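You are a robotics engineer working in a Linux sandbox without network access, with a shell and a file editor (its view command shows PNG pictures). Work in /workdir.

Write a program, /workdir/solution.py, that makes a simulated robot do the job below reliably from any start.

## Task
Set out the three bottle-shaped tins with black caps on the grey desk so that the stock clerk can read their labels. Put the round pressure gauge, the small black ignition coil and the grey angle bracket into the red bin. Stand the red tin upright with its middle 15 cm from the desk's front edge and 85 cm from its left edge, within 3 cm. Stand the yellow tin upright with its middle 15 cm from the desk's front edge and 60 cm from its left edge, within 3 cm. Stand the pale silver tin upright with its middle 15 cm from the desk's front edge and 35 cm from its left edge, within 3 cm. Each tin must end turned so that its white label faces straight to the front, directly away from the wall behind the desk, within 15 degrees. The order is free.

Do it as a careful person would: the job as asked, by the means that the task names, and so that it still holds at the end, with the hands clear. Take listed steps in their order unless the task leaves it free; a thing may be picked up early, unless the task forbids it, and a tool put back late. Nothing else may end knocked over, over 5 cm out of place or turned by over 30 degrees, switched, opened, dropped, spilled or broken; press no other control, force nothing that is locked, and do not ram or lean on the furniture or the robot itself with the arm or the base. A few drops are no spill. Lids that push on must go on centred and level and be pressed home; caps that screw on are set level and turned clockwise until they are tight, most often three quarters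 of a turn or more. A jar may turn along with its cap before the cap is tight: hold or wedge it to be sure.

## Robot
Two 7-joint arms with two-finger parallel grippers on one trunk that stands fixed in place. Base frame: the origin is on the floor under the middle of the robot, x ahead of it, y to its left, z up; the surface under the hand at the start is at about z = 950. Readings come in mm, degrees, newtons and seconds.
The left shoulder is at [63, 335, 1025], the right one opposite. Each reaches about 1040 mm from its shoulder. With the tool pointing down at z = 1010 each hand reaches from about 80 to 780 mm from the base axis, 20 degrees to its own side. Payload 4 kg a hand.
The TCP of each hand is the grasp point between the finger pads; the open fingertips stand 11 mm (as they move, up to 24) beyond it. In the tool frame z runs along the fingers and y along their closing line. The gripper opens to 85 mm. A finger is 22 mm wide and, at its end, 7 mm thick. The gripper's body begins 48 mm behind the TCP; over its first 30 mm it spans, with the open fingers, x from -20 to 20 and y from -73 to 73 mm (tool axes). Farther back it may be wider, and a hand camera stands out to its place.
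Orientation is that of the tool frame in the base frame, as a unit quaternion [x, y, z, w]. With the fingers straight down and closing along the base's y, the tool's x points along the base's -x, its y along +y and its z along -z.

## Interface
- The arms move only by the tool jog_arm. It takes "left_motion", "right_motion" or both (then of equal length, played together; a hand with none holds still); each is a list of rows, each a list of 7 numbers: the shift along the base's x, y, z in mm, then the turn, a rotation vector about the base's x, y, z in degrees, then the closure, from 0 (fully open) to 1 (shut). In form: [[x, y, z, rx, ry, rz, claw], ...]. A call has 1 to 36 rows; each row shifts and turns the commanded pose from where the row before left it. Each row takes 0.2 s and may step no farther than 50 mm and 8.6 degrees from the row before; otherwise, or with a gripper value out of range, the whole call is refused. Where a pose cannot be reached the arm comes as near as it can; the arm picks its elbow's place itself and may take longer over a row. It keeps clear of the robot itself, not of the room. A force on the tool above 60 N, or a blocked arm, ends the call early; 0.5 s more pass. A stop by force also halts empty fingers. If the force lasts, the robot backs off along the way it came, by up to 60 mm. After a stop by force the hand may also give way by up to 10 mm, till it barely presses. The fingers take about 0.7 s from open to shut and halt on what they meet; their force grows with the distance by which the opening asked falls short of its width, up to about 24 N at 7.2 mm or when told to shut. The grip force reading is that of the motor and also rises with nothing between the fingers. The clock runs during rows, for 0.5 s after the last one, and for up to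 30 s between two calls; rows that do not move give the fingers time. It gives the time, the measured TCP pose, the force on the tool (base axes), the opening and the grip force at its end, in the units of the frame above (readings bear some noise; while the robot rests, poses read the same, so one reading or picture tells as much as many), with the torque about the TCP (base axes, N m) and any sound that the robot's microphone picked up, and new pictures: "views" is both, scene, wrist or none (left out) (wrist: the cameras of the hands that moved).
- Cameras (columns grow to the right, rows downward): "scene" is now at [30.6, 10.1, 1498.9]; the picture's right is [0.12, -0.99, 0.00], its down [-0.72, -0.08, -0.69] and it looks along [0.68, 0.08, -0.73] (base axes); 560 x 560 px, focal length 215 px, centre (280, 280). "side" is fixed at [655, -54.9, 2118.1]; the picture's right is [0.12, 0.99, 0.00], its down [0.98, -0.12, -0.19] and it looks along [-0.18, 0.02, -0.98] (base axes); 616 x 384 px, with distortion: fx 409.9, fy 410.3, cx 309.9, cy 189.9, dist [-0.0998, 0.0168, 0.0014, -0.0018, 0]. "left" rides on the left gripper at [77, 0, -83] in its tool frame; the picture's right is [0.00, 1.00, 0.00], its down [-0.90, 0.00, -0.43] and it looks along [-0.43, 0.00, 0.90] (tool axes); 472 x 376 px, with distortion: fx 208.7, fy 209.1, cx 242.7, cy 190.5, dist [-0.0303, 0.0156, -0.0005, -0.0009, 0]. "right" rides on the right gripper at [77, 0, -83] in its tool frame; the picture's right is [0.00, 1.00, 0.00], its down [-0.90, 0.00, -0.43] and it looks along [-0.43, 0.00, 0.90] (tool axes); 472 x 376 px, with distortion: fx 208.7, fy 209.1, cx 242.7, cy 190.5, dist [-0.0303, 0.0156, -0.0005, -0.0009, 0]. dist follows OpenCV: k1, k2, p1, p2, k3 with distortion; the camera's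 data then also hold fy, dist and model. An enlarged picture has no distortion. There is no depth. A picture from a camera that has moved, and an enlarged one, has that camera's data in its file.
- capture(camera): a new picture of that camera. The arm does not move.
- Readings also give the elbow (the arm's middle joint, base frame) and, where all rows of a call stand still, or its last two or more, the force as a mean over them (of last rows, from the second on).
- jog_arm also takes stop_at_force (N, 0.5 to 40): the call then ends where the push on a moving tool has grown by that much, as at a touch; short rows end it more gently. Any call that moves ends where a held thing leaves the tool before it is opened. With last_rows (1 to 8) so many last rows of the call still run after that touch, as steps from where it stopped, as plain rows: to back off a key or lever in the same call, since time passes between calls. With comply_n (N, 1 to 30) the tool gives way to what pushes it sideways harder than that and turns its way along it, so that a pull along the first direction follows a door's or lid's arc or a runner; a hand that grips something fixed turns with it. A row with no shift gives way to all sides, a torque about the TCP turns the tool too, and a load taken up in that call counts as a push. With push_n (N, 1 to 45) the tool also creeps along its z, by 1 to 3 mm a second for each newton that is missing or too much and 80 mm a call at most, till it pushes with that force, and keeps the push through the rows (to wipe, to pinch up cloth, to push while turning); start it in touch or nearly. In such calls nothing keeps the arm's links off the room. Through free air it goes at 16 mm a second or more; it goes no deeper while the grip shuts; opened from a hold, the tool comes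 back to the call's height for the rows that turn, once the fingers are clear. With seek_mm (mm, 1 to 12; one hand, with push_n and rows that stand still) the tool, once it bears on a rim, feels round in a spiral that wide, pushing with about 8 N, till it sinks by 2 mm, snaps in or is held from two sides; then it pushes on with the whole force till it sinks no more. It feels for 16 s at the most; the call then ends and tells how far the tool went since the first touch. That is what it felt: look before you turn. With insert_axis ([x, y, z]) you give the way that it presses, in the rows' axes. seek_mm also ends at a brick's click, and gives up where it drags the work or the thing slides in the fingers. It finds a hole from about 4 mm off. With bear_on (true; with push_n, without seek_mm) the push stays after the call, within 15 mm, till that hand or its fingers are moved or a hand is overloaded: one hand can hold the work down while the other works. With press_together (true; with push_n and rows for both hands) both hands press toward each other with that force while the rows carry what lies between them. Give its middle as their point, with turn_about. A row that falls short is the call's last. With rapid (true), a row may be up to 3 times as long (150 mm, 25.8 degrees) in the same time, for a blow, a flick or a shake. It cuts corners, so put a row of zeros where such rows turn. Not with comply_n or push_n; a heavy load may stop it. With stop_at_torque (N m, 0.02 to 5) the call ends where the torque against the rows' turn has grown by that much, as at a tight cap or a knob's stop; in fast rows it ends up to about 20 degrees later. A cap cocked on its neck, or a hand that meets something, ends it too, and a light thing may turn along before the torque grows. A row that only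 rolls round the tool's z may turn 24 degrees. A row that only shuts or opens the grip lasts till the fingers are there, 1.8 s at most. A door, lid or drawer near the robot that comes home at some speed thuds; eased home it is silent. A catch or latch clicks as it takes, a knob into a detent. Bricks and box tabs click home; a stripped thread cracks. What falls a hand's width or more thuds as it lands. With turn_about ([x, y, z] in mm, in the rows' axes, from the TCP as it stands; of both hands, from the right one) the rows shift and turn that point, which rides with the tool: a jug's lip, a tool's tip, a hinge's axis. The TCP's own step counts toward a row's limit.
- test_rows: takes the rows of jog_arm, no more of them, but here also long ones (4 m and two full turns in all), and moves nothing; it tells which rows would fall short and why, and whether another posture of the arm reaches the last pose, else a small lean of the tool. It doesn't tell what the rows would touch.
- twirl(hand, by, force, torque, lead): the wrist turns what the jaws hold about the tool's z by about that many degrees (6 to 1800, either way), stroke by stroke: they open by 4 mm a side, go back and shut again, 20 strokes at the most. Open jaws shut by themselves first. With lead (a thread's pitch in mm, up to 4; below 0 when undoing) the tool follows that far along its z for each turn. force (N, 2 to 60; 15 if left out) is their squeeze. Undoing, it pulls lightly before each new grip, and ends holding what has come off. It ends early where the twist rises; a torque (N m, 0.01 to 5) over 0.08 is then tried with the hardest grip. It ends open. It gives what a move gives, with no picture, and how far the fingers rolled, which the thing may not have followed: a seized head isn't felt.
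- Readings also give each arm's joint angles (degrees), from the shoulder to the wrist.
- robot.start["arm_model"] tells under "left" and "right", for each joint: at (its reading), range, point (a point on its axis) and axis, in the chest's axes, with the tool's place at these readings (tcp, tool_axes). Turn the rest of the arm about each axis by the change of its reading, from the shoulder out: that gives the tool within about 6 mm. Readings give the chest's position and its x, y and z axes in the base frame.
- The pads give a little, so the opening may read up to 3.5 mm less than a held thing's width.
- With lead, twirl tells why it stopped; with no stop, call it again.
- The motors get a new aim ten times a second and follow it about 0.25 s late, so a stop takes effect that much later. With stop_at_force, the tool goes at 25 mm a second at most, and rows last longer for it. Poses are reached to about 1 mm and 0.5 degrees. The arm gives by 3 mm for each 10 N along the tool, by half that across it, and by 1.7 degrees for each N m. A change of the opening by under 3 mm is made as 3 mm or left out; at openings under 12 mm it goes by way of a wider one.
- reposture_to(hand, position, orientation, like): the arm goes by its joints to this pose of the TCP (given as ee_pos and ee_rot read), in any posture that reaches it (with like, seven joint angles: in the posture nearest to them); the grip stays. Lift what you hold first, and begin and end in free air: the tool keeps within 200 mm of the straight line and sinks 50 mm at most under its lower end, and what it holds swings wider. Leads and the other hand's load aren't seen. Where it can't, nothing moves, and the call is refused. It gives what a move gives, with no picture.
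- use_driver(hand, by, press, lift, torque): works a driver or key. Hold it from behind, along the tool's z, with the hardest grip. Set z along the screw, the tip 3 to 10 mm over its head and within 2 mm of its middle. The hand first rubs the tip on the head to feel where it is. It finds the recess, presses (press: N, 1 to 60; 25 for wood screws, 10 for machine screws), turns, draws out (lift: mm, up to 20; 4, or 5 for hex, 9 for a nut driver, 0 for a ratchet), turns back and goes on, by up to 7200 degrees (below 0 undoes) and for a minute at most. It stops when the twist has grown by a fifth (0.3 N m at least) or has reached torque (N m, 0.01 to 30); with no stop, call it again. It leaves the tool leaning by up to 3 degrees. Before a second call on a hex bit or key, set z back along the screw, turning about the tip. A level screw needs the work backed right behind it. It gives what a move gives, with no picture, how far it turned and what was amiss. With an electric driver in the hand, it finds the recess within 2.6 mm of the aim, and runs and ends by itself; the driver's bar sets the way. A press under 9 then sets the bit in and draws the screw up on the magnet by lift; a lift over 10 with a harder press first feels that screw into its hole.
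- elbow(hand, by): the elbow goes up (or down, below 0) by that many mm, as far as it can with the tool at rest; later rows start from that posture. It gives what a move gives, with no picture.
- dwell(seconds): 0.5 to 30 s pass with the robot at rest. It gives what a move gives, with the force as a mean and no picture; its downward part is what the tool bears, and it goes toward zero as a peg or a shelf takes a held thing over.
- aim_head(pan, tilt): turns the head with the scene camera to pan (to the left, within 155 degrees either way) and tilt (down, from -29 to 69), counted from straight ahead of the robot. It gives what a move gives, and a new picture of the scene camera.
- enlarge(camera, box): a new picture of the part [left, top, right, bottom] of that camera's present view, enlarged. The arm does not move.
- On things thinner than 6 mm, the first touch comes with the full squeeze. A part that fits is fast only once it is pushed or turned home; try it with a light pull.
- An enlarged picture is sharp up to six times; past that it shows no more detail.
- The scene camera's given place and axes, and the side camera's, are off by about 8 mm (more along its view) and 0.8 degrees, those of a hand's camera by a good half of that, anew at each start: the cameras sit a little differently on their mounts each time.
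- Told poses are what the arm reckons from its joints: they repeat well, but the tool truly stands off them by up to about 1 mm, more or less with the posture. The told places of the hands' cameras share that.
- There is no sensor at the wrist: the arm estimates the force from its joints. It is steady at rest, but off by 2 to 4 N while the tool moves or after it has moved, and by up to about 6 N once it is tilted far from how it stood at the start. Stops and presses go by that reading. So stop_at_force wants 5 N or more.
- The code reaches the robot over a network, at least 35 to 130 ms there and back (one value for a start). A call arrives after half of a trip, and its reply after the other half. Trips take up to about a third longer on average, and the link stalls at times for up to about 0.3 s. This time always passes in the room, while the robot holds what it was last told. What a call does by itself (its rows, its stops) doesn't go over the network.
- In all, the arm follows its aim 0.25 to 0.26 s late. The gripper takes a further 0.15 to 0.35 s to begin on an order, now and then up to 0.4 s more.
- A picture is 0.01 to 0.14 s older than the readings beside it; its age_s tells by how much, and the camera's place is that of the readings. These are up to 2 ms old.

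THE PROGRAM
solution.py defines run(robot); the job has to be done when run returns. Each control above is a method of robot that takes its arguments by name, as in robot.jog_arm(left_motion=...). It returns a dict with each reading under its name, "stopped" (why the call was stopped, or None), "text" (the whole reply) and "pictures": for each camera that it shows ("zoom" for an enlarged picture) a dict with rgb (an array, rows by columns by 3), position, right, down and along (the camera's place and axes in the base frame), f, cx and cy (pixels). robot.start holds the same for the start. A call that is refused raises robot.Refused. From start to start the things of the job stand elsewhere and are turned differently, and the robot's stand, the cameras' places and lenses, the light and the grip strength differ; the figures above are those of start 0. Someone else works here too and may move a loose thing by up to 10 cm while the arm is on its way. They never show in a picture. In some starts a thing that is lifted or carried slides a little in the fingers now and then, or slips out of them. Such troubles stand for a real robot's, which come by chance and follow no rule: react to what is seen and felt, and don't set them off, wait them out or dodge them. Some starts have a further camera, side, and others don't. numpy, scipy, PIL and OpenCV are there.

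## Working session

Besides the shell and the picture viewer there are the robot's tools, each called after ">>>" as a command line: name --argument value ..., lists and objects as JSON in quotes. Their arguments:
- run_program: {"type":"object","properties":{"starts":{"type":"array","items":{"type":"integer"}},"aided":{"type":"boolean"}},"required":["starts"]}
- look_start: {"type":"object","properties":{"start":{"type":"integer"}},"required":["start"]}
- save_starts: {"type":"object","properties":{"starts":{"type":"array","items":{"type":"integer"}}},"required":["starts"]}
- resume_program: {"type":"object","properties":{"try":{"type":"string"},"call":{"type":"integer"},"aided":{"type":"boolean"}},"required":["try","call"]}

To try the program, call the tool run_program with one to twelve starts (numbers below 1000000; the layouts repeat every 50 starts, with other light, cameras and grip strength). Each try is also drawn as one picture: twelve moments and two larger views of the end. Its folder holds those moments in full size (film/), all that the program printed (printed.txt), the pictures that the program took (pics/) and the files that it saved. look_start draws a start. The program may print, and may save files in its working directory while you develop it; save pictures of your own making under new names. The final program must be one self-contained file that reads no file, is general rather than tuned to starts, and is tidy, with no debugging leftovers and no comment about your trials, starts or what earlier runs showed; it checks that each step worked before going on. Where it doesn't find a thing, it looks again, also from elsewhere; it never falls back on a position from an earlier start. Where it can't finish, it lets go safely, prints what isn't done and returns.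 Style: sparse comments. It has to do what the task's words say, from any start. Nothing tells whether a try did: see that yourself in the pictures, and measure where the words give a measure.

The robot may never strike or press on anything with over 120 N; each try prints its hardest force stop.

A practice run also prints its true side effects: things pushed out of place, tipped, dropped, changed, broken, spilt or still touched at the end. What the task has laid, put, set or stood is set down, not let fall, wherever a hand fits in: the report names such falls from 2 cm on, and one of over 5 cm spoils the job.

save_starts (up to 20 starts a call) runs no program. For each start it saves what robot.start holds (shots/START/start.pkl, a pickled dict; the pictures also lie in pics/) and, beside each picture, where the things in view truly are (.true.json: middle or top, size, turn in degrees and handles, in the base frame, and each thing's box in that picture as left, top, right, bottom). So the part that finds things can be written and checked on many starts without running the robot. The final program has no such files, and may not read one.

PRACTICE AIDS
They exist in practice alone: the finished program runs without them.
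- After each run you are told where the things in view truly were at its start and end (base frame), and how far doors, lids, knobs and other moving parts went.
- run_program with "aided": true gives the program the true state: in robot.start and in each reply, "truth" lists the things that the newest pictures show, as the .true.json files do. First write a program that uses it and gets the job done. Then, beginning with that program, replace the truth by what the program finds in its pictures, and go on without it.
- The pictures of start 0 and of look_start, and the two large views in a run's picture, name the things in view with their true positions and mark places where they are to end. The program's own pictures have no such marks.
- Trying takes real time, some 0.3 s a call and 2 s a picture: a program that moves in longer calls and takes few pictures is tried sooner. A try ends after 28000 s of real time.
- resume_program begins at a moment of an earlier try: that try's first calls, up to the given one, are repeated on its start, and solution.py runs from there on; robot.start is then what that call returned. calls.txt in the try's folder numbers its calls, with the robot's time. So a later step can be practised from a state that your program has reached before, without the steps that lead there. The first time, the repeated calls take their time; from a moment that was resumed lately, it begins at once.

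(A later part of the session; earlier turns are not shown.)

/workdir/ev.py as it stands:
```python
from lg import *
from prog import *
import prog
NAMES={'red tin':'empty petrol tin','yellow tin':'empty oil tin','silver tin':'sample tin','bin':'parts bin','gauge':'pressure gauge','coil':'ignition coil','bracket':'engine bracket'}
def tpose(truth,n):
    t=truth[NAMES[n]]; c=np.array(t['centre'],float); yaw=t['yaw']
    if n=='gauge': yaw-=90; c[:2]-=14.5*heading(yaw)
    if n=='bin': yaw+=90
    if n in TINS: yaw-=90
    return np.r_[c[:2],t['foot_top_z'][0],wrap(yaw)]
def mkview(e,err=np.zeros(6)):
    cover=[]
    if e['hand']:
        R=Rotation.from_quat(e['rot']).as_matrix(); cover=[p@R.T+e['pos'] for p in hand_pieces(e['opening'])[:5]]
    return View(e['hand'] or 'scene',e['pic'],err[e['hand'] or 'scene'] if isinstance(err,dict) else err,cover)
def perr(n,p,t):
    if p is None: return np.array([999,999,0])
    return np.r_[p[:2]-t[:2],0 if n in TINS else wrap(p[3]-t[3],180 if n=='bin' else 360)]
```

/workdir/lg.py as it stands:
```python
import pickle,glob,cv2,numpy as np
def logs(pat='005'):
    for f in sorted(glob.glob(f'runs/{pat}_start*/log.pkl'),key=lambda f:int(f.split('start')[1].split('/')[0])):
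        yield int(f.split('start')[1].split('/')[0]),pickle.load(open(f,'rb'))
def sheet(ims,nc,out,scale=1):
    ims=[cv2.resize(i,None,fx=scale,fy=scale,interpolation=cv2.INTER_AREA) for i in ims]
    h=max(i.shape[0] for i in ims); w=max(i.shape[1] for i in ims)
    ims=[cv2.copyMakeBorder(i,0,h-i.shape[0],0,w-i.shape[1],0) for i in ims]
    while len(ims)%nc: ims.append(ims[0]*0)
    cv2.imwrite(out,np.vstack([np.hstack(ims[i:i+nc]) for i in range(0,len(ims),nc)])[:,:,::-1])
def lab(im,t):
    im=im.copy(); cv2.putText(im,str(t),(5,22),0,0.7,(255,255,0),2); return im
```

View /workdir/runs/025_start34/film.png

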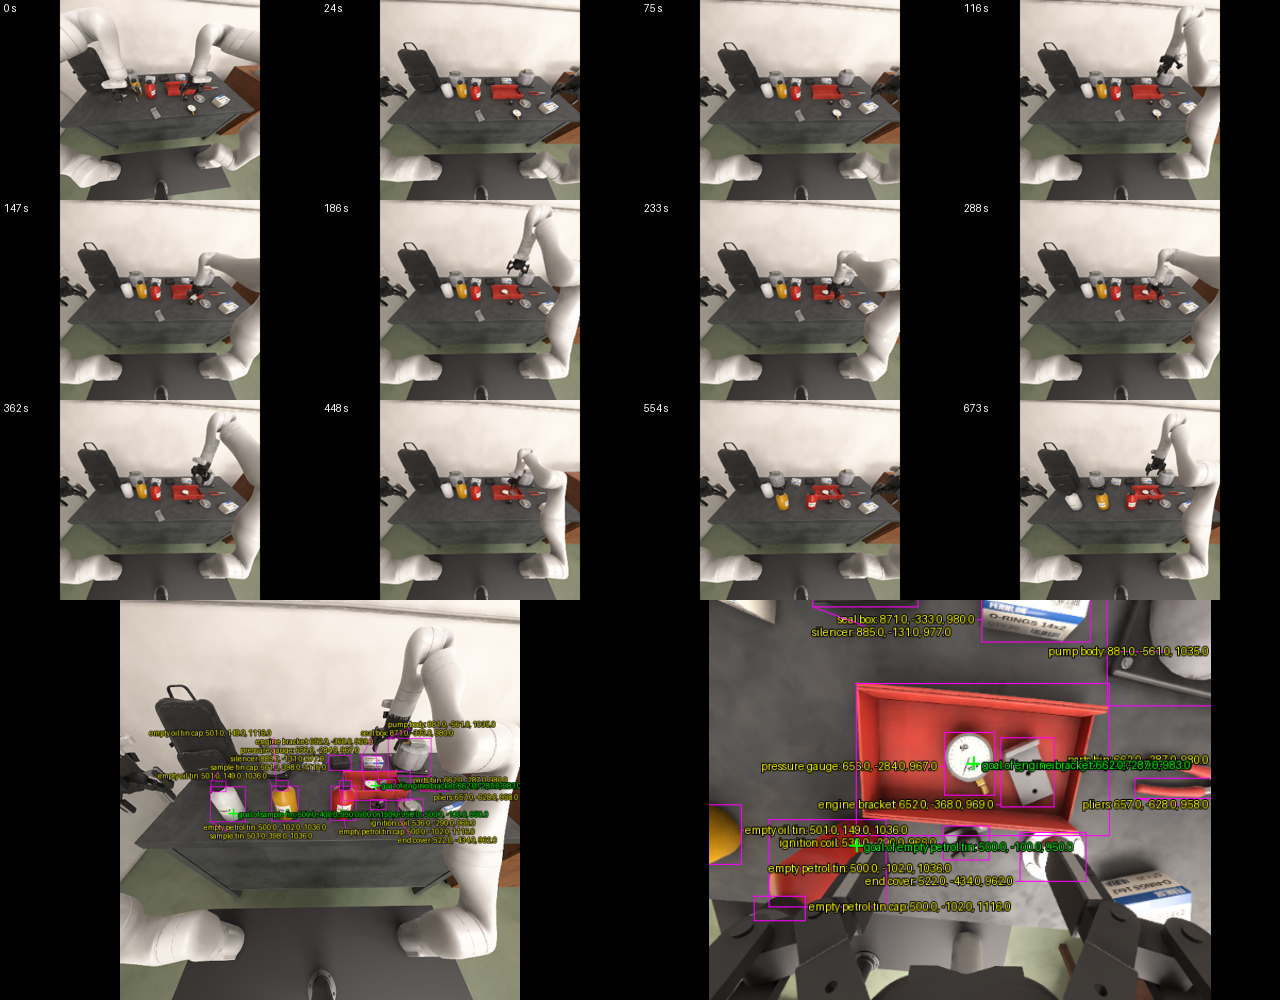

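```bash
cd /workdir && cat src/d_job.py
```

```text
# ---------------------------------------------------------------- the job

@dataclass
class Hold:
    """A way to take a part: where on it, closing in which direction, fingertips how high."""
    x: float
    y: float
    closing: float
    width: float
    tips: float
    opening: float
    cost: float = 0.0


HOLDS = {
    "gauge": [Hold(0, 0, 90 + skew, 64, tips, opening, cost + (skew / 24) ** 2)
              for skew in range(-54, 55, 18) for tips, opening, cost in ((3, OPEN, 0), (3, 76, 6), (11, 76, 14))],
    "coil": [Hold(0, 0, 90, 46, 3, OPEN), Hold(0, 0, 90, 46, 3, 72, 2), Hold(0, 0, 90, 46, 3, 60, 6),
             Hold(0, -10, 0, 71, 3, OPEN, 20), Hold(0, 0, 65, 46, 3, 80, 55), Hold(0, 0, 115, 46, 3, 80, 55)],
    "bracket": [Hold(41.5, 0, 0, 7, 11, 36), Hold(41.5, 0, 0, 7, 11, 22, 3),
                Hold(10, 0, 90, 50, 2, 66, 25), Hold(30, 0, 90, 50, 2, 66, 28)],
}
BIN_SPOTS = {"gauge": 0.0, "coil": 90.0, "bracket": -90.0}
CAP_WIDTH, CAP_MIDDLE = 45.0, DESK + 166
TIN_LIFT, PART_LIFT, RIM_CLEARANCE = 30.0, 38.0, 16.0
SINKINGS = np.arange(0, 26, 1.5)


class Job:
    def __init__(self, robot):
        self.robot = robot
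        self.left, self.right = self.arms = Arm(robot, "left"), Arm(robot, "right")
        self.errors = {camera: np.zeros(6) for camera in MOUNT_SPREAD}
        self.poses, self.labels, self.unknown = {}, {}, []
        self.watched, self.tumbled, self.hindered = {}, {}, []
        self.lost, self.doubtful, self.turned_back, self.done = set(KINDS), set(), set(), set()
        self.head = self.corner = None

    # looking

    def hand_view(self, arm):
        picture = self.robot.capture(camera=arm.side)["pictures"][arm.side]
        return View(arm.side, picture, self.errors[arm.side], arm.pieces[:5])

    def head_view(self, point, radius):
        head = self.head.recalibrated(self.errors)
        half = max(47, radius * head.picture["f"] / ((point - head.eye) @ head.axes[:, 2]))
        centre = np.clip(head.project(point), half, np.array(head.rgb.shape[1::-1]) - half)
        box = [int(v) for v in (*(centre - half), *(centre + half))]
        picture = self.robot.enlarge(camera="scene", box=box)["pictures"]["zoom"]
        return View("scene", picture, self.errors["scene"], self.left.pieces + self.right.pieces)

    def desk_views(self):
        self.park(*self.arms)
        return [self.head_view(np.array([500, y, DESK + 50]), 310) for y in (300, -50, -400)]

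    def look_from(self, arm, waypoint):
        self.travel(arm, np.array(waypoint, float))
        return self.hand_view(arm)

    def look_around(self, point):
        sides = np.arange(-144, 145, 72)
        places = point[:2] + 40 * heading(self.right.azimuth(point) + sides)
        return [self.look_from(self.right, (*place, HOVER + 20, side, 0)) for place, side in zip(places, sides)]

    def survey(self):
        for arm in self.arms:
            up, back = np.zeros((2, 6))
            up[2], back[0] = HOVER - arm.position[2], min(300 - arm.position[0], 0)
            arm.jog([up / 4] * 4 + [back / 8] * 8)
        for arm in self.arms:
            arm.repose(arm.rest)
        self.head = View("scene", self.robot.aim_head(pan=0, tilt=45)["pictures"]["scene"], np.zeros(6))
        views = self.desk_views()
        for name, kind in KINDS.items():
            for pose, _ in search(views, kind, DESK_CELLS, 105)[:1]:
                self.note(name, pose)
        tins = np.array([self.poses[name] for name in TINS if name in self.poses])
        if not len(tins):
            raise Trouble("no tin is in sight")
        row, middle, end = tins[:, 0].min(), tins[:, 1].mean(), tins[:, 1].max()
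        # Keep out of the space that no picture has shown to be free: behind the things and left of the tins.
        self.unknown = [(row, 2000, end + 80, 2000, 0, 2000)]
        for name, spare in zip((*TINS, "bin"), (40, 40, 40, 120)):
            if name in self.poses:
                x, y, _ = placed(np.vstack(KINDS[name].body), self.poses[name]).T
                self.unknown.append((x.max() + 25, 2000, y.min() - spare, y.max() + spare, 0, DESK + 175))
        views.append(self.look_from(self.left, (row - 200, end + 170, HOVER, 0, 25)))
        for arm, y in ((self.left, middle + 30), (self.right, middle - 260)):
            views += [self.look_from(arm, (row - 110, y, HOVER + 20, twist, 0)) for twist in (-115, 0, 115)]
        views = self.calibrate(views)
        self.corner = desk_corner(views + [self.head.recalibrated(self.errors)], np.array([row, middle]))
        if self.corner is None:
            views += [self.look_from(self.left, (row - 220, end + 250, 1260, twist, 15)) for twist in (-60, 30)]
            self.corner = desk_corner(views, np.array([row, middle]))
        if self.corner is None:
            print("the desk's edges are not in sight")

    def calibrate(self, views):
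        for radius in (40, 12):
            sightings = []
            for view, (name, pose) in product(views, self.poses.items()):
                kind = KINDS[name]
                for score, rough in match(view, kind, pose, radius, pose[3:], kind.grain):
                    score, fine = settle(view, kind, rough) if score > 0.3 else (0, None)
                    if score > kind.least:
                        sightings.append((view, name, fine[:3] + (0, 0, kind.plane)))
            self.errors = mounting_errors([s for s in sightings if s[1] != "bin"])
            views = [view.recalibrated(self.errors) for view in views]
            for name in {name for _, name, _ in sightings}:
                self.poses[name][:2] = np.median(
                    [view.recalibrated(self.errors).retraced(view, point)[:2]
                     for view, seen, point in sightings if seen == name], 0)
        return views

    def note(self, name, pose):
        self.poses[name] = pose
        self.lost.discard(name)
        self.tumbled.pop(name, None)

    def spot(self, name, view, near=None, slack=0.06):
        """Looks for a thing where it is expected, then around there; notes its pose if it shows."""
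        near = self.poses[name] if near is None else near
        for radius, leniency in ((20, slack), (140, min(slack, 0))):
            for pose, _ in search([view], KINDS[name], [near], radius, leniency):
                self.note(name, pose)
                return True
        return False

    def arm_for(self, name, *places):
        if name not in TINS:
            return self.right
        return min(self.arms, key=lambda arm: max(apart(place, arm.shoulder) for place in places))

    def look_over(self, name, pose, slack=0.0):
        """Looks for a thing with a hand camera from above that pose."""
        arm = self.arm_for(name, pose)
        return any(self.spot(name, self.look_from(arm, (pose[0] - 30, pose[1], HOVER, twist, 0)), pose, slack)
                   for twist in (0, -90 * arm.sign))

    def watch(self, name):
        """Takes pictures of where a part will cross the bin's rim, by which to find it if it falls."""
        tray = self.poses["bin"]
        point = placed(np.clip(local(self.poses[name][:3], tray), (-110, -50, 0), (110, 50, 0)), tray)
        self.watched = {name: (point, self.look_around(point))}

    def find_tumbled(self, name):
        """Looks for a part in any attitude, as that which is new since it was watched."""
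        self.check_bin()
        point, before = self.watched[name]
        outline = new_outline(before, self.look_around(point), point)
        for other, pose in self.poses.items():
            if other != name:
                outline = outline[KINDS[other].distance(local(outline, pose)) > 3]
        outline = largest_cluster(outline)
        if outline is None:
            return False
        middle, size, yaw = cv2.minAreaRect(np.float32(outline[:, :2]))
        high = np.percentile(outline[:, 2], 95) > BIN_RIM + 15
        self.note(name, np.r_[middle, BIN_RIM if high else DESK, yaw + 90 * (size[1] > size[0])])
        self.tumbled[name] = outline
        return True

    def find(self, name):
        """Looks for a lost thing where it last was, in the bin, and then all over the desk."""
        last = [raised(self.poses[name], DESK)] if name in self.poses else []
        if name in self.watched and (self.look_over(name, *last, -0.05) or self.find_tumbled(name)):
            return
        if last and self.look_over(name, *last):
            return
        if name in PARTS and self.look_over(name, raised(self.poses["bin"], BIN_FLOOR)):
            return
        for pose, _ in search(self.desk_views(), KINDS[name], DESK_CELLS, 105, slack=0.1)[:3]:
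            if self.look_over(name, pose):
                return
        for y in np.arange(-550, 400, 180):
            view = self.look_from(self.left if y > 100 else self.right, (400, y, 1240, 0, 15))
            for pose, _ in search([view], KINDS[name], DESK_CELLS, 105, slack=0.05)[:1]:
                if self.look_over(name, pose):
                    return
        raise Trouble(f"the {name} is not in sight")

    def know(self, name):
        if name in self.lost:
            self.find(name)

    # moving

    def crowding(self, arm, waypoints, opening, wanted, load=None, skip=None):
        """For each waypoint, a cost for all that comes nearer than wanted to the hand and its load."""
        points = filled(hand_pieces(opening))
        points = arm.carried(points if load is None else np.vstack([points, load]), waypoints)
        gaps = [KINDS[name].distance(local(points, pose)) for name, pose in self.poses.items() if name != skip]
        gaps += [np.maximum(block_distance(points, *zone), -60) / 3 + wanted - 8 for zone in self.unknown]
        return sum((np.maximum(wanted - gap.min(-1), 0) ** 2 / wanted for gap in gaps), np.zeros(len(waypoints)))

    def route(self, arm, start, end, wanted=25, load=None, skip=None):
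        """A level way to the waypoint: straight if that is clear, else by the best point between."""
        def cost(stops):
            path = arm.between([start, *stops], 30)
            crowding = self.crowding(arm, path, arm.opening, wanted, load, skip)
            return 0.5 * len(path) + crowding.sum(), crowding.max()

        end = arm.reachable(end)
        if cost([end])[1] < 1:
            return [end]
        near, far = np.minimum(start, end), np.maximum(start, end)
        ways = [[np.r_[x, y, far[2], twist, near[4]], end]
                for x in np.linspace(max(near[0] - 120, 300), far[0], 4)
                for y in np.linspace(near[1] - 60, far[1] + 60, 5) for twist in (start[3], end[3])]
        return min([[end]] + ways, key=lambda stops: cost(stops)[0])

    def travel(self, arm, end):
        """Moves the empty hand above all things, the other hand out of its way."""
        if end is not arm.rest:
            self.park(*(other for other in self.arms if other is not arm))
        if arm.position[2] < HOVER - 5:
            arm.move(raised(arm.here, HOVER))
        arm.move(*self.route(arm, arm.here, end))
        if arm.askew:
            arm.repose(arm.reachable(end))

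    def park(self, *arms):
        for arm in arms:
            if np.abs(arm.here - arm.rest).max() > 10:
                self.travel(arm, arm.rest)

    def follow(self, arm, name, grasp, from_above=False):
        """Looks at the thing under the hand and gives the grasp as it fits its present pose."""
        before, view = self.poses[name], self.hand_view(arm)
        if not self.spot(name, view) and from_above:
            self.lost.add(name)
            raise Trouble(f"the {name} is not where it was")
        after = self.poses[name]
        if not from_above and apart(before, after) < 20 and abs(wrap(after[3] - before[3])) > 165:
            # From close by, a part's two ends are easily mistaken for each other.
            after = self.poses[name] = settle(view, KINDS[name], before)[1]
        point, turn = placed(local(grasp[:3], before), after), wrap(after[3] - before[3], 180)
        if apart(point, grasp) > 20 or abs(turn) > 15:
            raise Trouble(f"the {name} lies elsewhere now")
        return np.r_[point, grasp[3] + turn, grasp[4]]

    def take(self, arm, name, grasp, width, opening):
        """Grips a thing, with looks at it on the way down; gives its outline in the tool frame."""
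        arm.asked = opening
        self.travel(arm, raised(grasp, HOVER))
        grasp = self.follow(arm, name, grasp, from_above=True)
        if name in PARTS:
            arm.move(raised(grasp, grasp[2] + 75))
            grasp = self.follow(arm, name, grasp)
        arm.move(raised(grasp, grasp[2] + 45))
        if arm.feel(grasp, 5) > 7:
            self.hindered.append(grasp)
            if len(self.hindered) % 2 == 0:
                self.doubtful.add(name)
            raise Trouble(f"the fingers met something over the {name}")
        load = arm.in_hand(filled([placed(piece, self.poses[name]) for piece in KINDS[name].body]))
        self.follow(arm, name, grasp)
        # A tin is held gently: fingers that snap shut could flick it over if it slips.
        narrowest = width - 4 if name in TINS else 0
        if not max(narrowest + 2, width - 5) < arm.grip(0, narrowest) < width + 5:
            raise Trouble(f"the fingers missed the {name}")
        return load

    def check_grip(self, arm, name):
        if arm.reading["stopped"] and arm.grip(0) < 3 or arm.opening < 3:
            self.poses[name] = np.r_[arm.position[:2], DESK, self.poses[name][3]]
            self.lost.add(name)
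            raise Trouble(f"the {name} slipped out of the fingers")

    def carry(self, arm, name, stops):
        """Moves the held thing along the stops, higher once it has slid or met something; tells by how much."""
        for extra in (0, 20, 40) if name in TINS else (0, 50, 65):
            try:
                arm.move(*(raised(stop, stop[2] + extra) for stop in stops), pace=25)
                self.check_grip(arm, name)
                return extra
            except Trouble:
                self.check_grip(arm, name)
                stops = arm.between([stops[0], *stops], 25)
                nearest = np.linalg.norm(stops[:, :3] + (0, 0, extra) - arm.position, axis=1).argmin()
                stops = [raised(arm.here, stops[nearest, 2]), *stops[nearest:]]
        raise Trouble(f"the {name} cannot be carried there")

    def set_down(self, arm, name, end, slid, leeway=8):
        """Lowers the held thing till it is borne and lets go; if that is too early, tells by how much."""
        if arm.position[2] > end[2] + slid + 35:
            arm.feel(raised(end, end[2] + slid + 22), 5)
        height = arm.feel(raised(end, end[2] - leeway), 2.5) - leeway
        self.check_grip(arm, name)
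        if height > slid + 24:
            return height
        self.let_go(arm, borne=True)
        return 0

    def take_back(self, arm, name, stops, early=0):
        self.carry(arm, name, [raised(stop, stops[-1][2] + early) for stop in (arm.here, *stops[::-1])])
        raise Trouble(f"the {name} could not be set down there")

    def let_go(self, arm, borne=False):
        """Opens the fingers once what they hold is borne, and brings the hand clear."""
        if arm.asked == 0:
            if arm.opening > 3 and not borne:
                arm.feel(raised(arm.here, DESK + 22), 2.5)
            arm.grip(OPEN if arm.position[2] > DESK + 140 else min(arm.opening + 14, OPEN))
        if arm.position[2] < HOVER - 5:
            arm.jog(arm.rows([raised(arm.here, arm.position[2] + 40)], 12) if arm.position[2] < HOVER - 40 else [])
            arm.jog(arm.rows([raised(arm.here, HOVER)], 40) + [np.zeros(6)])
        if arm.asked < OPEN:
            arm.grip(OPEN)
        if arm.askew:
            arm.repose(arm.reachable(raised(arm.here, HOVER)))

    # parts

    def in_bin(self, name):
        if name in self.lost or "bin" not in self.poses:
            return False
        x, y, z = np.abs(local(self.poses[name][:3], self.poses["bin"]))
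        return x < 142 and y < 72 and z < 30

    def check_bin(self):
        """Finds the bin anew and the parts that should lie in it."""
        inside = [name for name in PARTS if name not in self.tumbled and self.in_bin(name)]
        self.lost.add("bin")
        self.find("bin")
        view = self.hand_view(self.right)
        for name in inside:
            if not self.spot(name, view):
                self.lost.add(name)
            if not self.in_bin(name):
                self.done.discard(name)

    def part_grasp(self, arm, name):
        pose, options = self.poses[name], []
        for hold, side in product(HOLDS[name], (-90, 90)):
            point = placed(np.array([hold.x, hold.y, hold.tips + fingertip(hold.width)]), pose)
            twist = wrap(pose[3] + hold.closing + side - arm.azimuth(point))
            grasp = arm.reachable(np.r_[point, twist, 0])
            cost = (hold.cost + 3 * self.crowding(arm, grasp[None], hold.opening, 18, skip=name)[0]
                    + 40 * sum(np.abs(grasp - other).max() < 7 for other in self.hindered)
                    + abs(twist) / 40 + 999 * (abs(twist) > MAX_TWIST))
            options.append((cost, grasp, hold.width, hold.opening))
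        return min(options, key=lambda option: option[0])[1:]

    def tumbled_grasp(self, arm, name):
        """A grasp of the top of a part of which only the outline is known, with nothing else between the fingers."""
        outline, options = self.tumbled[name], []
        for depth, twist, spare in product((18, 30), np.arange(-MAX_TWIST, MAX_TWIST + 1, 10), (12, 20, 32)):
            tips = max(np.percentile(outline[:, 2], 90) - depth, DESK + 3)
            top = outline[outline[:, 2] > tips + 5]
            frame = np.r_[top.mean(0), arm.azimuth(top.mean(0)) + twist]
            low, high = np.percentile(local(top, frame), (2, 98), axis=0)
            width = min(high[1] - low[1], OPEN - 1)
            opening = min(width + spare, OPEN)
            grasp = arm.reachable(np.r_[placed((low + high) / 2, frame)[:2], tips + fingertip(width), twist, 0])
            gap = grid(np.array([-11, 11]), np.linspace(-opening / 2, opening / 2, 20), fingertip(width))
            crowding = self.crowding(arm, grasp[None], opening, 10, gap.reshape(-1, 3), name)[0]
            if crowding < 7 and width < OPEN - 8:
                cost = 2 * crowding + width / 5 + 150 / (opening - width) + abs(twist) / 80 - depth / 3
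                options.append((cost, grasp, opening))
        if not options:
            raise Trouble(f"there is no room for the fingers at the {name}")
        return min(options, key=lambda option: option[0])[1:]

    def take_tumbled(self, arm, name):
        self.lost.add(name)
        grasp, arm.asked = self.tumbled_grasp(arm, name)
        self.travel(arm, raised(grasp, HOVER))
        arm.move(raised(grasp, max(grasp[2] + 45, BIN_RIM + 35)))
        if arm.feel(grasp, 5) > 8 or arm.grip(0) < 3:
            raise Trouble(f"the fingers missed the {name}")
        outline = self.tumbled[name][::5]
        return arm.in_hand(np.vstack([outline, outline * (1, 1, 0) + (0, 0, DESK)]))

    def bin_moved(self):
        """Looks at the bin past the hand; tells whether it fits clearly better at another place."""
        tray, kind = self.poses["bin"], KINDS["bin"]
        view = self.head_view(tray[:3], 290)
        scores = [score for radius in (10, 110) for score, _ in match(view, kind, tray, radius, tray[3:], kind.grain)]
        return len(scores) == 2 and scores[1] > scores[0] + 0.15

    def bin_slot(self, arm, name, load, middle):
        """The waypoint that rests the held part on a free piece of the bin's floor."""
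        tray = np.r_[self.poses["bin"][:3], wrap(self.poses["bin"][3] - 45, 180) + 45]
        u, v, facing = np.array(list(product(np.arange(-105, 106, 15), range(-24, 25, 12), range(0, 360, 30)))).T
        facing = facing + tray[3]
        slots = np.pad(placed(np.c_[u, v, np.full(len(u), 25)], tray), ((0, 0), (0, 2)))
        slots[:, :2] -= middle[0] * heading(facing) + middle[1] * heading(facing - 90)
        slots[:, 3] = wrap(facing - arm.azimuth(slots))
        slots = arm.reachable(slots)
        slots[:, 2] += BIN_FLOOR - arm.carried(load, slots)[..., 2].min(-1)
        cost = (3 * self.crowding(arm, slots, min(arm.opening + 14, OPEN), 18, load, name)
                + (np.abs(u - BIN_SPOTS[name]) + np.abs(v)) / 6 + np.abs(slots[:, 3] - arm.here[3]) / 60
                + 40 * sum(apart(slots, other) < 25 for other in self.hindered)
                + slots[:, 4] / 2 + 999 * (np.abs(slots[:, 3]) > MAX_TWIST))
        return slots[cost.argmin()]

    def way_to_bin(self, arm, name, load, slot):
        start = raised(arm.here, slot[2] + BIN_RIM + RIM_CLEARANCE - BIN_FLOOR)
        return [start, *self.route(arm, start, raised(slot, start[2]), 14, load, name)]

    def way_to_rim(self, arm, name, load, slot):
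        """The way as far as the bin's side, low over the desk for as long as that is clear."""
        stops = self.way_to_bin(arm, name, load, slot)
        high = np.vstack([stops[0], arm.between(stops, 25)])
        low = high.copy()
        low[:, 2] = arm.position[2] + PART_LIFT
        extra = np.subtract(*(self.crowding(arm, path, arm.opening, 25, load, name) for path in (low, high)))
        gaps = bin_distance(local(arm.carried(load, low), self.poses["bin"])).min(-1)
        rise, end = (np.argmax(np.r_[near[1:], True]) for near in (extra > 0.5, gaps < 25))
        return [*low[:rise + 1], *(high[rise:end + 1] if end > rise + 1 else ())]

    def held_look(self, arm, load):
        """The edges that the hand's camera shows of its load, for each length by which that may have sunk."""
        view = self.hand_view(arm)
        xs, ys = (np.arange(load[:, i].min() - 4, load[:, i].max() + 4) for i in (0, 1))
        planes = (grid(xs, ys, load[:, 2].mean() + sunk) @ arm.rotation.as_matrix().T for sunk in SINKINGS)
        return np.array([edge_field(view, plane + arm.position) for plane in planes])

    def sunk(self, arm, load, first_look):
        """How much lower than at the first look the load may hang."""
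        fits = (self.held_look(arm, load) * first_look.conj()).real.sum((1, 2)) / (abs(first_look) ** 2).sum()
        return 1.5 * SINKINGS[fits.argmax()] if fits.max() > 0.35 else 45

    def stow(self, name):
        arm = self.right
        if "bin" in self.lost:
            self.check_bin()
        self.know(name)
        if name in self.doubtful:
            self.doubtful.remove(name)
            self.find_tumbled(name)
        if self.in_bin(name):
            return True
        if name not in self.watched:
            self.watch(name)
        if name in self.tumbled:
            load = self.take_tumbled(arm, name)
        else:
            load = self.take(arm, name, *self.part_grasp(arm, name))
        middle, first_look = arm.in_hand(self.poses[name][:3]), self.held_look(arm, load)[0]
        leeway = max(arm.position[2] - fingertip(arm.opening) - DESK, 8)
        slot = self.bin_slot(arm, name, load, middle)
        approach = self.way_to_rim(arm, name, load, slot)
        self.carry(arm, name, approach)
        if name not in self.turned_back and self.bin_moved():
            self.turned_back.add(name)
            self.lost.add("bin")
            self.take_back(arm, name, approach)
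        crossing = self.way_to_bin(arm, name, load, slot)
        slid = self.sunk(arm, load, first_look)
        slid += self.carry(arm, name, [raised(stop, stop[2] + slid) for stop in crossing])
        if early := self.set_down(arm, name, slot, slid, leeway):
            self.hindered.append(slot)
            self.lost.add("bin")
            self.take_back(arm, name, approach + crossing, early)
        self.poses[name] = np.r_[arm.carried(middle[None], slot)[0, :2], BIN_FLOOR, 0]
        self.lost.discard(name)
        self.check_bin()
        return self.in_bin(name)

    # tins

    def goal(self, name):
        return placed(np.array([FROM_FRONT, -FROM_LEFT[name], 0]), self.corner)

    def blocked(self, name):
        return any(KINDS[other].distance(local(self.goal(name) + (0, 0, 5), pose)) < TIN_RADIUS + 4
                   for other, pose in self.poses.items() if other != name)

    def turn_needed(self, name):
        label = self.labels[name]
        if label is None:
            label = bearing(self.poses[name][:2] - self.head.eye[:2])
        return wrap(self.corner[3] + 180 - label)

    def inspect(self, name):
        """Reads a tin's place and the direction of its label; tells whether both are right."""
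        self.park(*self.arms)
        for radius in (120, 240):
            before = self.poses[name]
            view = self.head_view(raised(before[:3], DESK + 90), radius)
            if self.spot(name, view) and apart(before, self.poses[name]) < radius - 80:
                self.labels[name] = label_direction(view, self.poses[name])
                return (self.labels[name] is not None and abs(self.turn_needed(name)) < 6
                        and apart(self.poses[name], self.goal(name)) < 12)
        self.lost.add(name)
        raise Trouble(f"the {name} is not where it was")

    def tin_moves(self, arm, name):
        """Waypoints that take a tin by its cap and stand it on its goal, turned if the hand is upright."""
        caps = np.array([raised(place[:3], CAP_MIDDLE) for place in (self.poses[name], self.goal(name))])
        lean = arm.least_lean(caps + (0, 0, 12 + TIN_LIFT)).max()
        along = np.c_[np.sin(np.radians(lean)) * heading(arm.azimuth(caps)), np.full(2, -np.cos(np.radians(lean)))]
        ends = caps - along * (fingertip(CAP_WIDTH) - 10)
        if lean > 0:
            return np.c_[ends, (0, 0), (lean, lean)]
        turn = self.turn_needed(name) + arm.azimuth(ends[0]) - arm.azimuth(ends[1])
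        options = np.array([np.c_[ends, (twist, wrap(twist + turn)), (0, 0)]
                            for twist in np.arange(-MAX_TWIST, MAX_TWIST + 1, 10)])
        twists = options[..., 3]
        cost = (self.crowding(arm, options.reshape(-1, 5), OPEN, 25, skip=name).reshape(-1, 2).sum(1)
                + (twists ** 2).sum(1) / 4000 + 999 * (np.abs(twists[:, 1]) > MAX_TWIST))
        return options[cost.argmin()]

    def stand(self, name):
        self.know(name)
        if self.inspect(name):
            return True
        if self.blocked(name):
            raise Trouble(f"the place for the {name} is taken")
        arm = self.arm_for(name, self.poses[name], self.goal(name))
        grasp, end = self.tin_moves(arm, name)
        load = self.take(arm, name, grasp, CAP_WIDTH, OPEN)
        start = raised(arm.here, end[2] + TIN_LIFT)
        stops = [start, *self.route(arm, start, raised(end, start[2]), 25, load, name)]
        if early := self.set_down(arm, name, end, self.carry(arm, name, stops)):
            self.take_back(arm, name, stops, early)
        self.note(name, np.r_[self.goal(name), 0])
        return False

    # all of it

    def work(self):
        """Works on each thing till it is seen to be right, then goes over all of them once more."""
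        tries = dict.fromkeys(PARTS + (TINS if self.corner is not None else ()), 0)
        for most in (9, 12):
            self.done.clear()
            self.lost.add("bin")
            while waiting := [name for name, count in tries.items() if name not in self.done and count < most]:
                name = min(waiting, key=lambda n: (n in TINS, n in TINS and self.blocked(n)))
                tries[name] += 1
                try:
                    if self.stand(name) if name in TINS else self.stow(name):
                        self.done.add(name)
                except (Trouble, self.robot.Refused) as trouble:
                    self.recover(trouble)

    def recover(self, trouble):
        print(trouble)
        for arm in self.arms:
            try:
                self.let_go(arm)
            except self.robot.Refused as refusal:
                print(refusal)


def run(robot):
    job = Job(robot)
    try:
        job.survey()
        job.work()
        job.park(*job.arms)
    except Exception as trouble:
        job.recover(trouble)
    missing = [name for name in PARTS + TINS if name not in job.done]
    print("Not done: " + ", ".join(missing) if missing else "All done.")
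```

```bash
cd /workdir && cat src/c_arm.py; ls runs/025_start34; ls runs/025_start34/pics | wc -l
```

```text
# ---------------------------------------------------------------- arms

class Trouble(Exception):
    """A step did not go as planned."""


class Arm:
    def __init__(self, robot, side):
        self.robot, self.side, self.reading = robot, side, robot.start
        self.sign = 1 if side == "left" else -1
        self.shoulder = np.array([62.0, 335.0 * self.sign, 1025.0])
        self.rest = np.array([330.0, 470.0 * self.sign, 1200.0, 0.0, 0.0])
        self.asked, self.narrowest = OPEN, 0.0

    @property
    def position(self):
        return np.array(self.reading[self.side + "_ee_pos"], float)

    @property
    def rotation(self):
        return Rotation.from_quat(self.reading[self.side + "_ee_rot"])

    @property
    def opening(self):
        return float(np.clip(self.reading[self.side + "_opening"], 0, OPEN))

    @property
    def here(self):
        radial = Rotation.from_euler("z", self.azimuth(self.position), degrees=True)
        _, tilt, roll = (radial.inv() * self.rotation * DOWN.inv()).as_euler("XYZ", degrees=True)
        return np.r_[self.position, wrap(roll - 180), max(-tilt, 0)]

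    @property
    def pieces(self):
        return [self.rotation.apply(piece) + self.position for piece in hand_pieces(self.opening)]

    def azimuth(self, points):
        return bearing(points[..., :2] - self.shoulder[:2])

    def orientation(self, waypoints):
        angles = np.stack([self.azimuth(waypoints), -waypoints[..., 4], 180 + waypoints[..., 3]], -1)
        return Rotation.from_euler("ZYZ", angles, degrees=True) * DOWN

    def least_lean(self, points):
        """The smallest lean that neither stretches the arm out nor bends the wrist to its stop."""
        leans = np.arange(0, 60.1, 0.5)
        out = apart(points, self.shoulder)[..., None] - HAND * np.sin(np.radians(leans))
        up = points[..., 2:3] - self.shoulder[2] + HAND * np.cos(np.radians(leans))
        span = np.hypot(out, up)
        bend = np.arccos(np.clip((span ** 2 + FOREARM ** 2 - UPPER_ARM ** 2) / (2 * span * FOREARM), -1, 1))
        fits = (span < UPPER_ARM + FOREARM - 22) & (np.degrees(np.arctan2(up, out) - bend) - leans < 22)
        return np.where(fits.any(-1), leans[fits.argmax(-1)], leans[-1])

    def reachable(self, waypoints):
        waypoints = np.array(waypoints, float)
        waypoints[..., 4] = np.maximum(waypoints[..., 4], self.least_lean(waypoints))
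        return waypoints

    def between(self, stops, step):
        """Waypoints along the stops, about step mm of travel of the hand's outer parts apart."""
        legs = [np.linspace(a, b, 2 + int(np.linalg.norm((b - a) * (1, 1, 1, 2, 4)) / step))[1:]
                for a, b in zip(stops, stops[1:])]
        return self.reachable(np.vstack(legs))

    def rows(self, stops, pace):
        rows, position, rotation = [], self.position, self.rotation
        start = self.here
        for stop in stops:
            path = self.between([start, self.reachable(stop)], min(pace / 3, 3))
            for i, (point, turned) in enumerate(zip(path[:, :3], self.orientation(path))):
                shift, turn = point - position, np.degrees((turned * rotation.inv()).as_rotvec())
                if np.linalg.norm(shift) >= pace or np.linalg.norm(turn) >= 6.5 or i == len(path) - 1:
                    rows.append([*shift, *turn])
                    position, rotation = point, turned
            start = path[-1]
        return rows

    def jog(self, rows, **options):
        """Plays the rows; gives why they were cut short, or None."""
        rows = [[*map(float, row), 1 - max(self.asked, self.narrowest) / OPEN] for row in rows]
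        for i in range(0, len(rows), 36):
            self.reading = self.robot.jog_arm(**{self.side + "_motion": rows[i:i + 36]}, views="none", **options)
            if self.reading["stopped"]:
                return self.reading["stopped"]
        return None

    def move(self, *stops, pace=40.0):
        stopped = self.jog(self.rows(stops, pace) + [np.zeros(6)])
        if stopped or np.linalg.norm(self.position - stops[-1][:3]) > 8:
            raise Trouble(f"the {self.side} hand did not get there ({stopped or 'out of reach'})")

    def feel(self, stop, pace=4.0):
        """Creeps toward the stop till something is touched; gives the height that is left."""
        for force in (6, 8):
            if not self.jog(self.rows([stop], pace), stop_at_force=force) or self.position[2] - stop[2] < 10:
                break
        return self.position[2] - stop[2]

    def grip(self, opening, narrowest=0.0):
        self.asked, self.narrowest = opening, narrowest
        self.jog([np.zeros(6)] * 4)
        return self.opening

    def repose(self, waypoint):
        """Goes to the waypoint by the joints, with the elbow upright over the line from the shoulder."""
        like = [-self.sign * self.azimuth(waypoint), 10, 0, 70, 0, 100, -self.sign * waypoint[3]]
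        self.reading = self.robot.reposture_to(
            hand=self.side, position=waypoint[:3].tolist(),
            orientation=self.orientation(waypoint).as_quat().tolist(), like=list(map(float, like)))

    @property
    def askew(self):
        return abs(self.reading[self.side + "_joint angles"][2]) > 30

    def carried(self, points, waypoints):
        """Where points of the tool frame are at each of the waypoints."""
        return points @ self.orientation(waypoints).as_matrix().swapaxes(-1, -2) + waypoints[..., None, :3]

    def in_hand(self, points):
        return self.rotation.inv().apply(points - self.position)
calls.txt
film
film.png
pics
printed.txt
solution.py
242
```

```bash
cd /workdir && cat runs/025_start34/printed.txt; sed -n 60,200p runs/025_start34/calls.txt | cut -c1-170; cat vw.py; cat src/z_dev.py
```

```text
the fingers missed the coil
the fingers met something over the coil
the fingers met something over the coil
there is no room for the fingers at the coil
the fingers met something over the coil
the fingers met something over the coil
there is no room for the fingers at the coil
the fingers met something over the coil
the fingers met something over the coil
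the bracket slipped out of the fingers
the red tin slipped out of the fingers
the yellow tin slipped out of the fingers
the silver tin slipped out of the fingers
'coil'
Not done: coil, bracket, red tin, yellow tin, silver tin
60 162.5 s jog_arm
61 164.1 s jog_arm
62 164.1 s capture
63 164.4 s capture
64 169.9 s jog_arm
65 171.9 s reposture_to
66 172.0 s capture
67 174.9 s jog_arm
68 175.0 s capture
69 178.0 s jog_arm
70 178.1 s capture
71 181.0 s jog_arm
72 181.1 s capture
73 184.1 s jog_arm
74 186.1 s reposture_to
75 186.2 s capture
76 192.8 s jog_arm
77 192.8 s capture
78 195.6 s jog_arm
79 195.7 s capture
80 197.6 s jog_arm
81 200.1 s jog_arm
82 200.2 s capture
83 203.8 s jog_arm
84 204.9 s jog_arm
85 206.1 s jog_arm
86 207.8 s jog_arm
87 209.0 s jog_arm
88 210.8 s jog_arm
89 212.7 s jog_arm
90 215.9 s jog_arm
91 216.0 s capture
92 218.5 s jog_arm
93 218.6 s capture
94 220.5 s jog_arm
95 222.7 s jog_arm
96 223.9 s jog_arm
97 225.1 s jog_arm
98 226.9 s jog_arm
99 230.3 s jog_arm
100 230.3 s capture
101 232.9 s jog_arm
102 232.9 s capture
103 234.9 s jog_arm
104 237.1 s jog_arm
105 238.2 s jog_arm
106 239.4 s jog_arm
107 241.1 s jog_arm
108 243.0 s jog_arm
109 245.8 s jog_arm
110 245.8 s capture
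111 246.2 s capture
112 251.5 s jog_arm
113 253.9 s reposture_to
114 253.9 s capture
115 256.9 s jog_arm
116 257.0 s capture
117 260.0 s jog_arm
118 260.0 s capture
119 263.0 s jog_arm
120 263.1 s capture
121 266.0 s jog_arm
122 268.1 s reposture_to
123 268.1 s capture
124 273.9 s jog_arm
125 273.9 s capture
126 280.6 s jog_arm
127 280.6 s capture
128 283.0 s jog_arm
129 283.1 s capture
130 284.9 s jog_arm
131 286.0 s jog_arm
132 287.2 s jog_arm
133 288.4 s jog_arm
134 290.0 s jog_arm
135 297.8 s jog_arm
136 298.8 s jog_arm
137 300.8 s reposture_to
138 300.9 s capture
139 303.6 s jog_arm
140 303.6 s capture
141 306.0 s jog_arm
142 308.2 s jog_arm
143 309.4 s jog_arm
144 310.5 s jog_arm
145 312.3 s jog_arm
146 317.5 s jog_arm
147 317.5 s capture
148 317.9 s capture
149 323.2 s jog_arm
150 323.2 s capture
151 326.2 s jog_arm
152 326.3 s capture
153 329.3 s jog_arm
154 329.4 s capture
155 332.4 s jog_arm
156 332.4 s capture
157 335.4 s jog_arm
158 335.4 s capture
159 341.3 s jog_arm
160 341.3 s capture
161 346.6 s jog_arm
162 346.6 s capture
163 349.1 s jog_arm
164 349.1 s capture
165 350.9 s jog_arm
166 352.1 s jog_arm
167 353.2 s jog_arm
168 354.4 s jog_arm
169 355.9 s jog_arm
170 361.9 s jog_arm
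171 362.0 s capture
172 364.5 s jog_arm
173 364.5 s capture
174 366.4 s jog_arm
175 367.5 s jog_arm
176 368.6 s jog_arm
177 369.8 s jog_arm
178 371.5 s jog_arm
179 373.3 s jog_arm
180 381.3 s jog_arm
181 382.1 s jog_arm
182 382.1 s capture
183 385.1 s jog_arm
184 385.2 s capture
185 388.1 s jog_arm
186 388.2 s capture
187 391.2 s jog_arm
188 391.2 s capture
189 394.2 s jog_arm
190 394.3 s capture
191 396.7 s jog_arm
192 396.7 s capture
193 398.9 s jog_arm
194 398.9 s capture
195 400.5 s jog_arm
196 402.8 s jog_arm
197 402.9 s capture
198 405.5 s jog_arm
199 405.6 s capture
200 407.8 s jog_arm
import pickle,glob,sys
from ev import *
def views(run,start):
    V=pickle.load(open(glob.glob(f'runs/{run}_start{start}/views.pkl')[0],'rb'))
    return {e['n']:(View(e['camera'],e['picture'],e['error'],e['cover']),e['truth']) for e in V}
def planview(v,pose,z,hx,hy,res=0.5,step=10):
    xs=np.arange(-hx,hx,res); ys=np.arange(hy,-hy,-res)
    im=v.sample(v.rgb,placed(grid(xs,ys,z-pose[2]),pose))[0]; im=(255*(im/255)**0.8).astype(np.uint8)
    if step:
        for i,x in enumerate(xs):
            if abs(x%step)<1e-6: im[::3 if x%50==0 else 9,i]=(0,255,255)
        for i,y in enumerate(ys):
            if abs(y%step)<1e-6: im[i,::3 if y%50==0 else 9]=(0,255,255)
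    return im
if __name__=='__main__':
    V=views(sys.argv[1],sys.argv[2]); ns=[int(a) for a in sys.argv[3:]]
    if not ns: print([(n,v.camera) for n,(v,_) in V.items()])
    else: sheet([lab(V[n][0].rgb.astype(np.uint8),n) for n in ns],min(3,len(ns)),'v/vw.png')


# ---- dev only
import time as _time, pickle as _pickle, traceback as _tb
_NAMES={'red tin':'empty petrol tin','yellow tin':'empty oil tin','silver tin':'sample tin','bin':'parts bin','gauge':'pressure gauge','coil':'ignition coil','bracket':'engine bracket'}
_S=dict(truth={},n=0,t=0,views=[])
np.set_printoptions(precision=1,suppress=True,linewidth=200)
def _tpose(n):
    t=_S['truth'].get(_NAMES[n])
    if t is None: return None
    c=np.array(t['centre'],float); yaw=t['yaw']
    if n=='gauge': yaw-=90; c[:2]-=14.5*heading(yaw)
    if n=='bin': yaw+=90
    if n in TINS: yaw-=90
    return np.r_[c[:2],t['foot_top_z'][0],wrap(yaw)]
class _Robot:
    def __init__(s,r):
        s.r=r; s.start=r.start; s.Refused=r.Refused
        for t in r.start.get('truth',[]): _S['truth'][t['name']]=t
    def __getattr__(s,k):
        def f(**kw):
            out=getattr(s.r,k)(**kw); _S['n']+=1; _S['t']=out.get('time',_S['t'])
            for t in out.get('truth',[]): _S['truth'][t['name']]=t
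            if k=='jog_arm':
                h='left' if 'left_motion' in kw else 'right'
                print('   #%d t%.0f %s %drows%s'%(_S['n'],_S['t'],h,len(kw[h+'_motion']),' g' if 'stop_at_force' in kw else ''),np.array(out[h+'_ee_pos']),'op',out[h+'_opening'],'j',np.round(out[h+'_joint angles']).astype(int),(out['stopped'] or '').replace('the force on the tool changed by as much as was asked','TOUCH').split(';')[0].replace('stopped in ',''),[out[q] for q in out if 'reach' in q] or '',out.get('sound',''),'gf',out[h+'_grip_force'])
            if k=='reposture_to': print('   #%d repose'%_S['n'],kw['hand'],np.array(out[kw['hand']+'_ee_pos']),np.round(out[kw['hand']+'_joint angles']).astype(int),out['stopped'] or '')
            return out
        return f
_settle=settle
def settle(view,kind,pose):
    r=_settle(view,kind,pose); _S.setdefault('sc',[]).append(r[0]); return r
def _wrap(name,after):
    f=getattr(Job,name)
    def g(self,*a,**k):
        _S['sc']=[]
        r=f(self,*a,**k); after(self,r,*a); return r
    setattr(Job,name,g)
def _err(n,p):
    t=_tpose(n)
    if t is None: return ''
    return 'ERR %s'%np.r_[p[:3]-t[:3],0 if n in TINS else wrap(p[3]-t[3],180 if n=='bin' else 360)]
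_wrap('spot',lambda s,r,n,v,*a:print('spot#%d'%_S['n'],n,v.camera,r,np.round(sorted(_S['sc'])[::-1][:2],2).tolist(),*((s.poses[n],_err(n,s.poses[n])) if r else ())))
def _sv(s,r):
    print('SURVEY corner',s.corner,{k:np.round(v,1).tolist() for k,v in s.errors.items()})
    for n,p in s.poses.items(): print('  ',n,p,_err(n,p))
_wrap('survey',_sv)
_wrap('inspect',lambda s,r,n:print('INSPECT',n,s.labels[n],'turn %.1f'%s.turn_needed(n),'true',_tpose(n)))
_wrap('bin_slot',lambda s,r,arm,n,load,m:print('slot',n,r,'crowd',s.crowding(arm,r[None],min(arm.opening+14,85),18,load,n)))
_wrap('route',lambda s,r,*a:len(r)>1 and print('route',*r))
for _n in ('hand_view','head_view'):
    _wrap(_n,lambda s,r,*a:_S['views'].append(dict(n=_S['n'],camera=r.camera,picture=r.picture,error=s.errors[r.camera],cover=r.cover,truth=dict(_S['truth']))))
def _hl(s,r,arm,load):
    _S['views'][-1].update(load=load,pos=arm.position,rot=arm.rotation.as_quat()); _S['look']=r
_wrap('held_look',_hl)
_stow=Job.stow
def _st(s,n):
    _S['part']=n; return _stow(s,n)
Job.stow=_st
def _sk(s,r,arm,load,first):
    f=(_S['look']*first.conj()).real.sum((1,2))/(abs(first)**2).sum(); t=_S['truth'].get(_NAMES[_S['part']])
    low=(arm.rotation.apply(load)+arm.position)[:,2].min()
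    print('SUNK#%d'%_S['n'],_S['part'],r,'fit0 %.2f max %.2f'%(f[0],f.max()),'true %.0f'%(low-t['foot_top_z'][0]) if t else '','z %.0f'%low)
_wrap('sunk',_sk)
_wrap('bin_moved',lambda s,r:print('BINMOVED#%d'%_S['n'],r))
_recover=Job.recover
def _rec(s,t):
    if not isinstance(t,Trouble): print(_tb.format_exc())
    _recover(s,t)
Job.recover=_rec
_run=run
def run(robot):
    t0=_time.process_time()
    try: _run(_Robot(robot))
    except Exception: print(_tb.format_exc())
    _pickle.dump(_S['views'],open('views.pkl','wb'))
    print('calls',_S['n'],'time',_S['t'],'cpu %.0f'%(_time.process_time()-t0)); print(' '*3000)
```

```bash
cd /workdir && ls runs/025_start34/pics | grep png | sed -n 20,75p | tr '\n' ' '; python - <<'E'
from ev import *
import glob
from PIL import Image
ims=[]
for n in (75,77,79,82,91,93,100,102,125,127,129,138):
    f=glob.glob(f'runs/025_start34/pics/{n:03d}_*.png')
    if f: ims.append(lab(np.array(Image.open(f[0]).convert('RGB')),n))
sheet(ims,3,'v/vw.png')
E
```

```text
046_right.png 049_right.png 053_right.png 055_right.png 058_right.png 061_right.png 063_right.png 066_zoom.png 067_right.png 078_right.png 079_right.png 083_right.png 086_right.png 088_right.png 090_right.png 094_right.png 096_right.png 098_right.png 102_right.png 112_right.png 114_right.png 122_right.png 125_right.png 134_right.png 135_right.png 138_right.png 140_right.png 143_right.png 145_right.png 148_right.png 151_right.png 153_right.png 155_right.png 165_right.png 167_right.png 175_right.png 176_right.png 179_right.png 181_right.png 183_right.png 185_right.png 187_right.png 190_right.png 192_right.png 194_right.png 202_right.png 204_right.png 214_right.png 216_right.png 218_right.png 220_right.png 222_right.png 224_right.png 226_right.png 230_right.png 232_right.png 
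```

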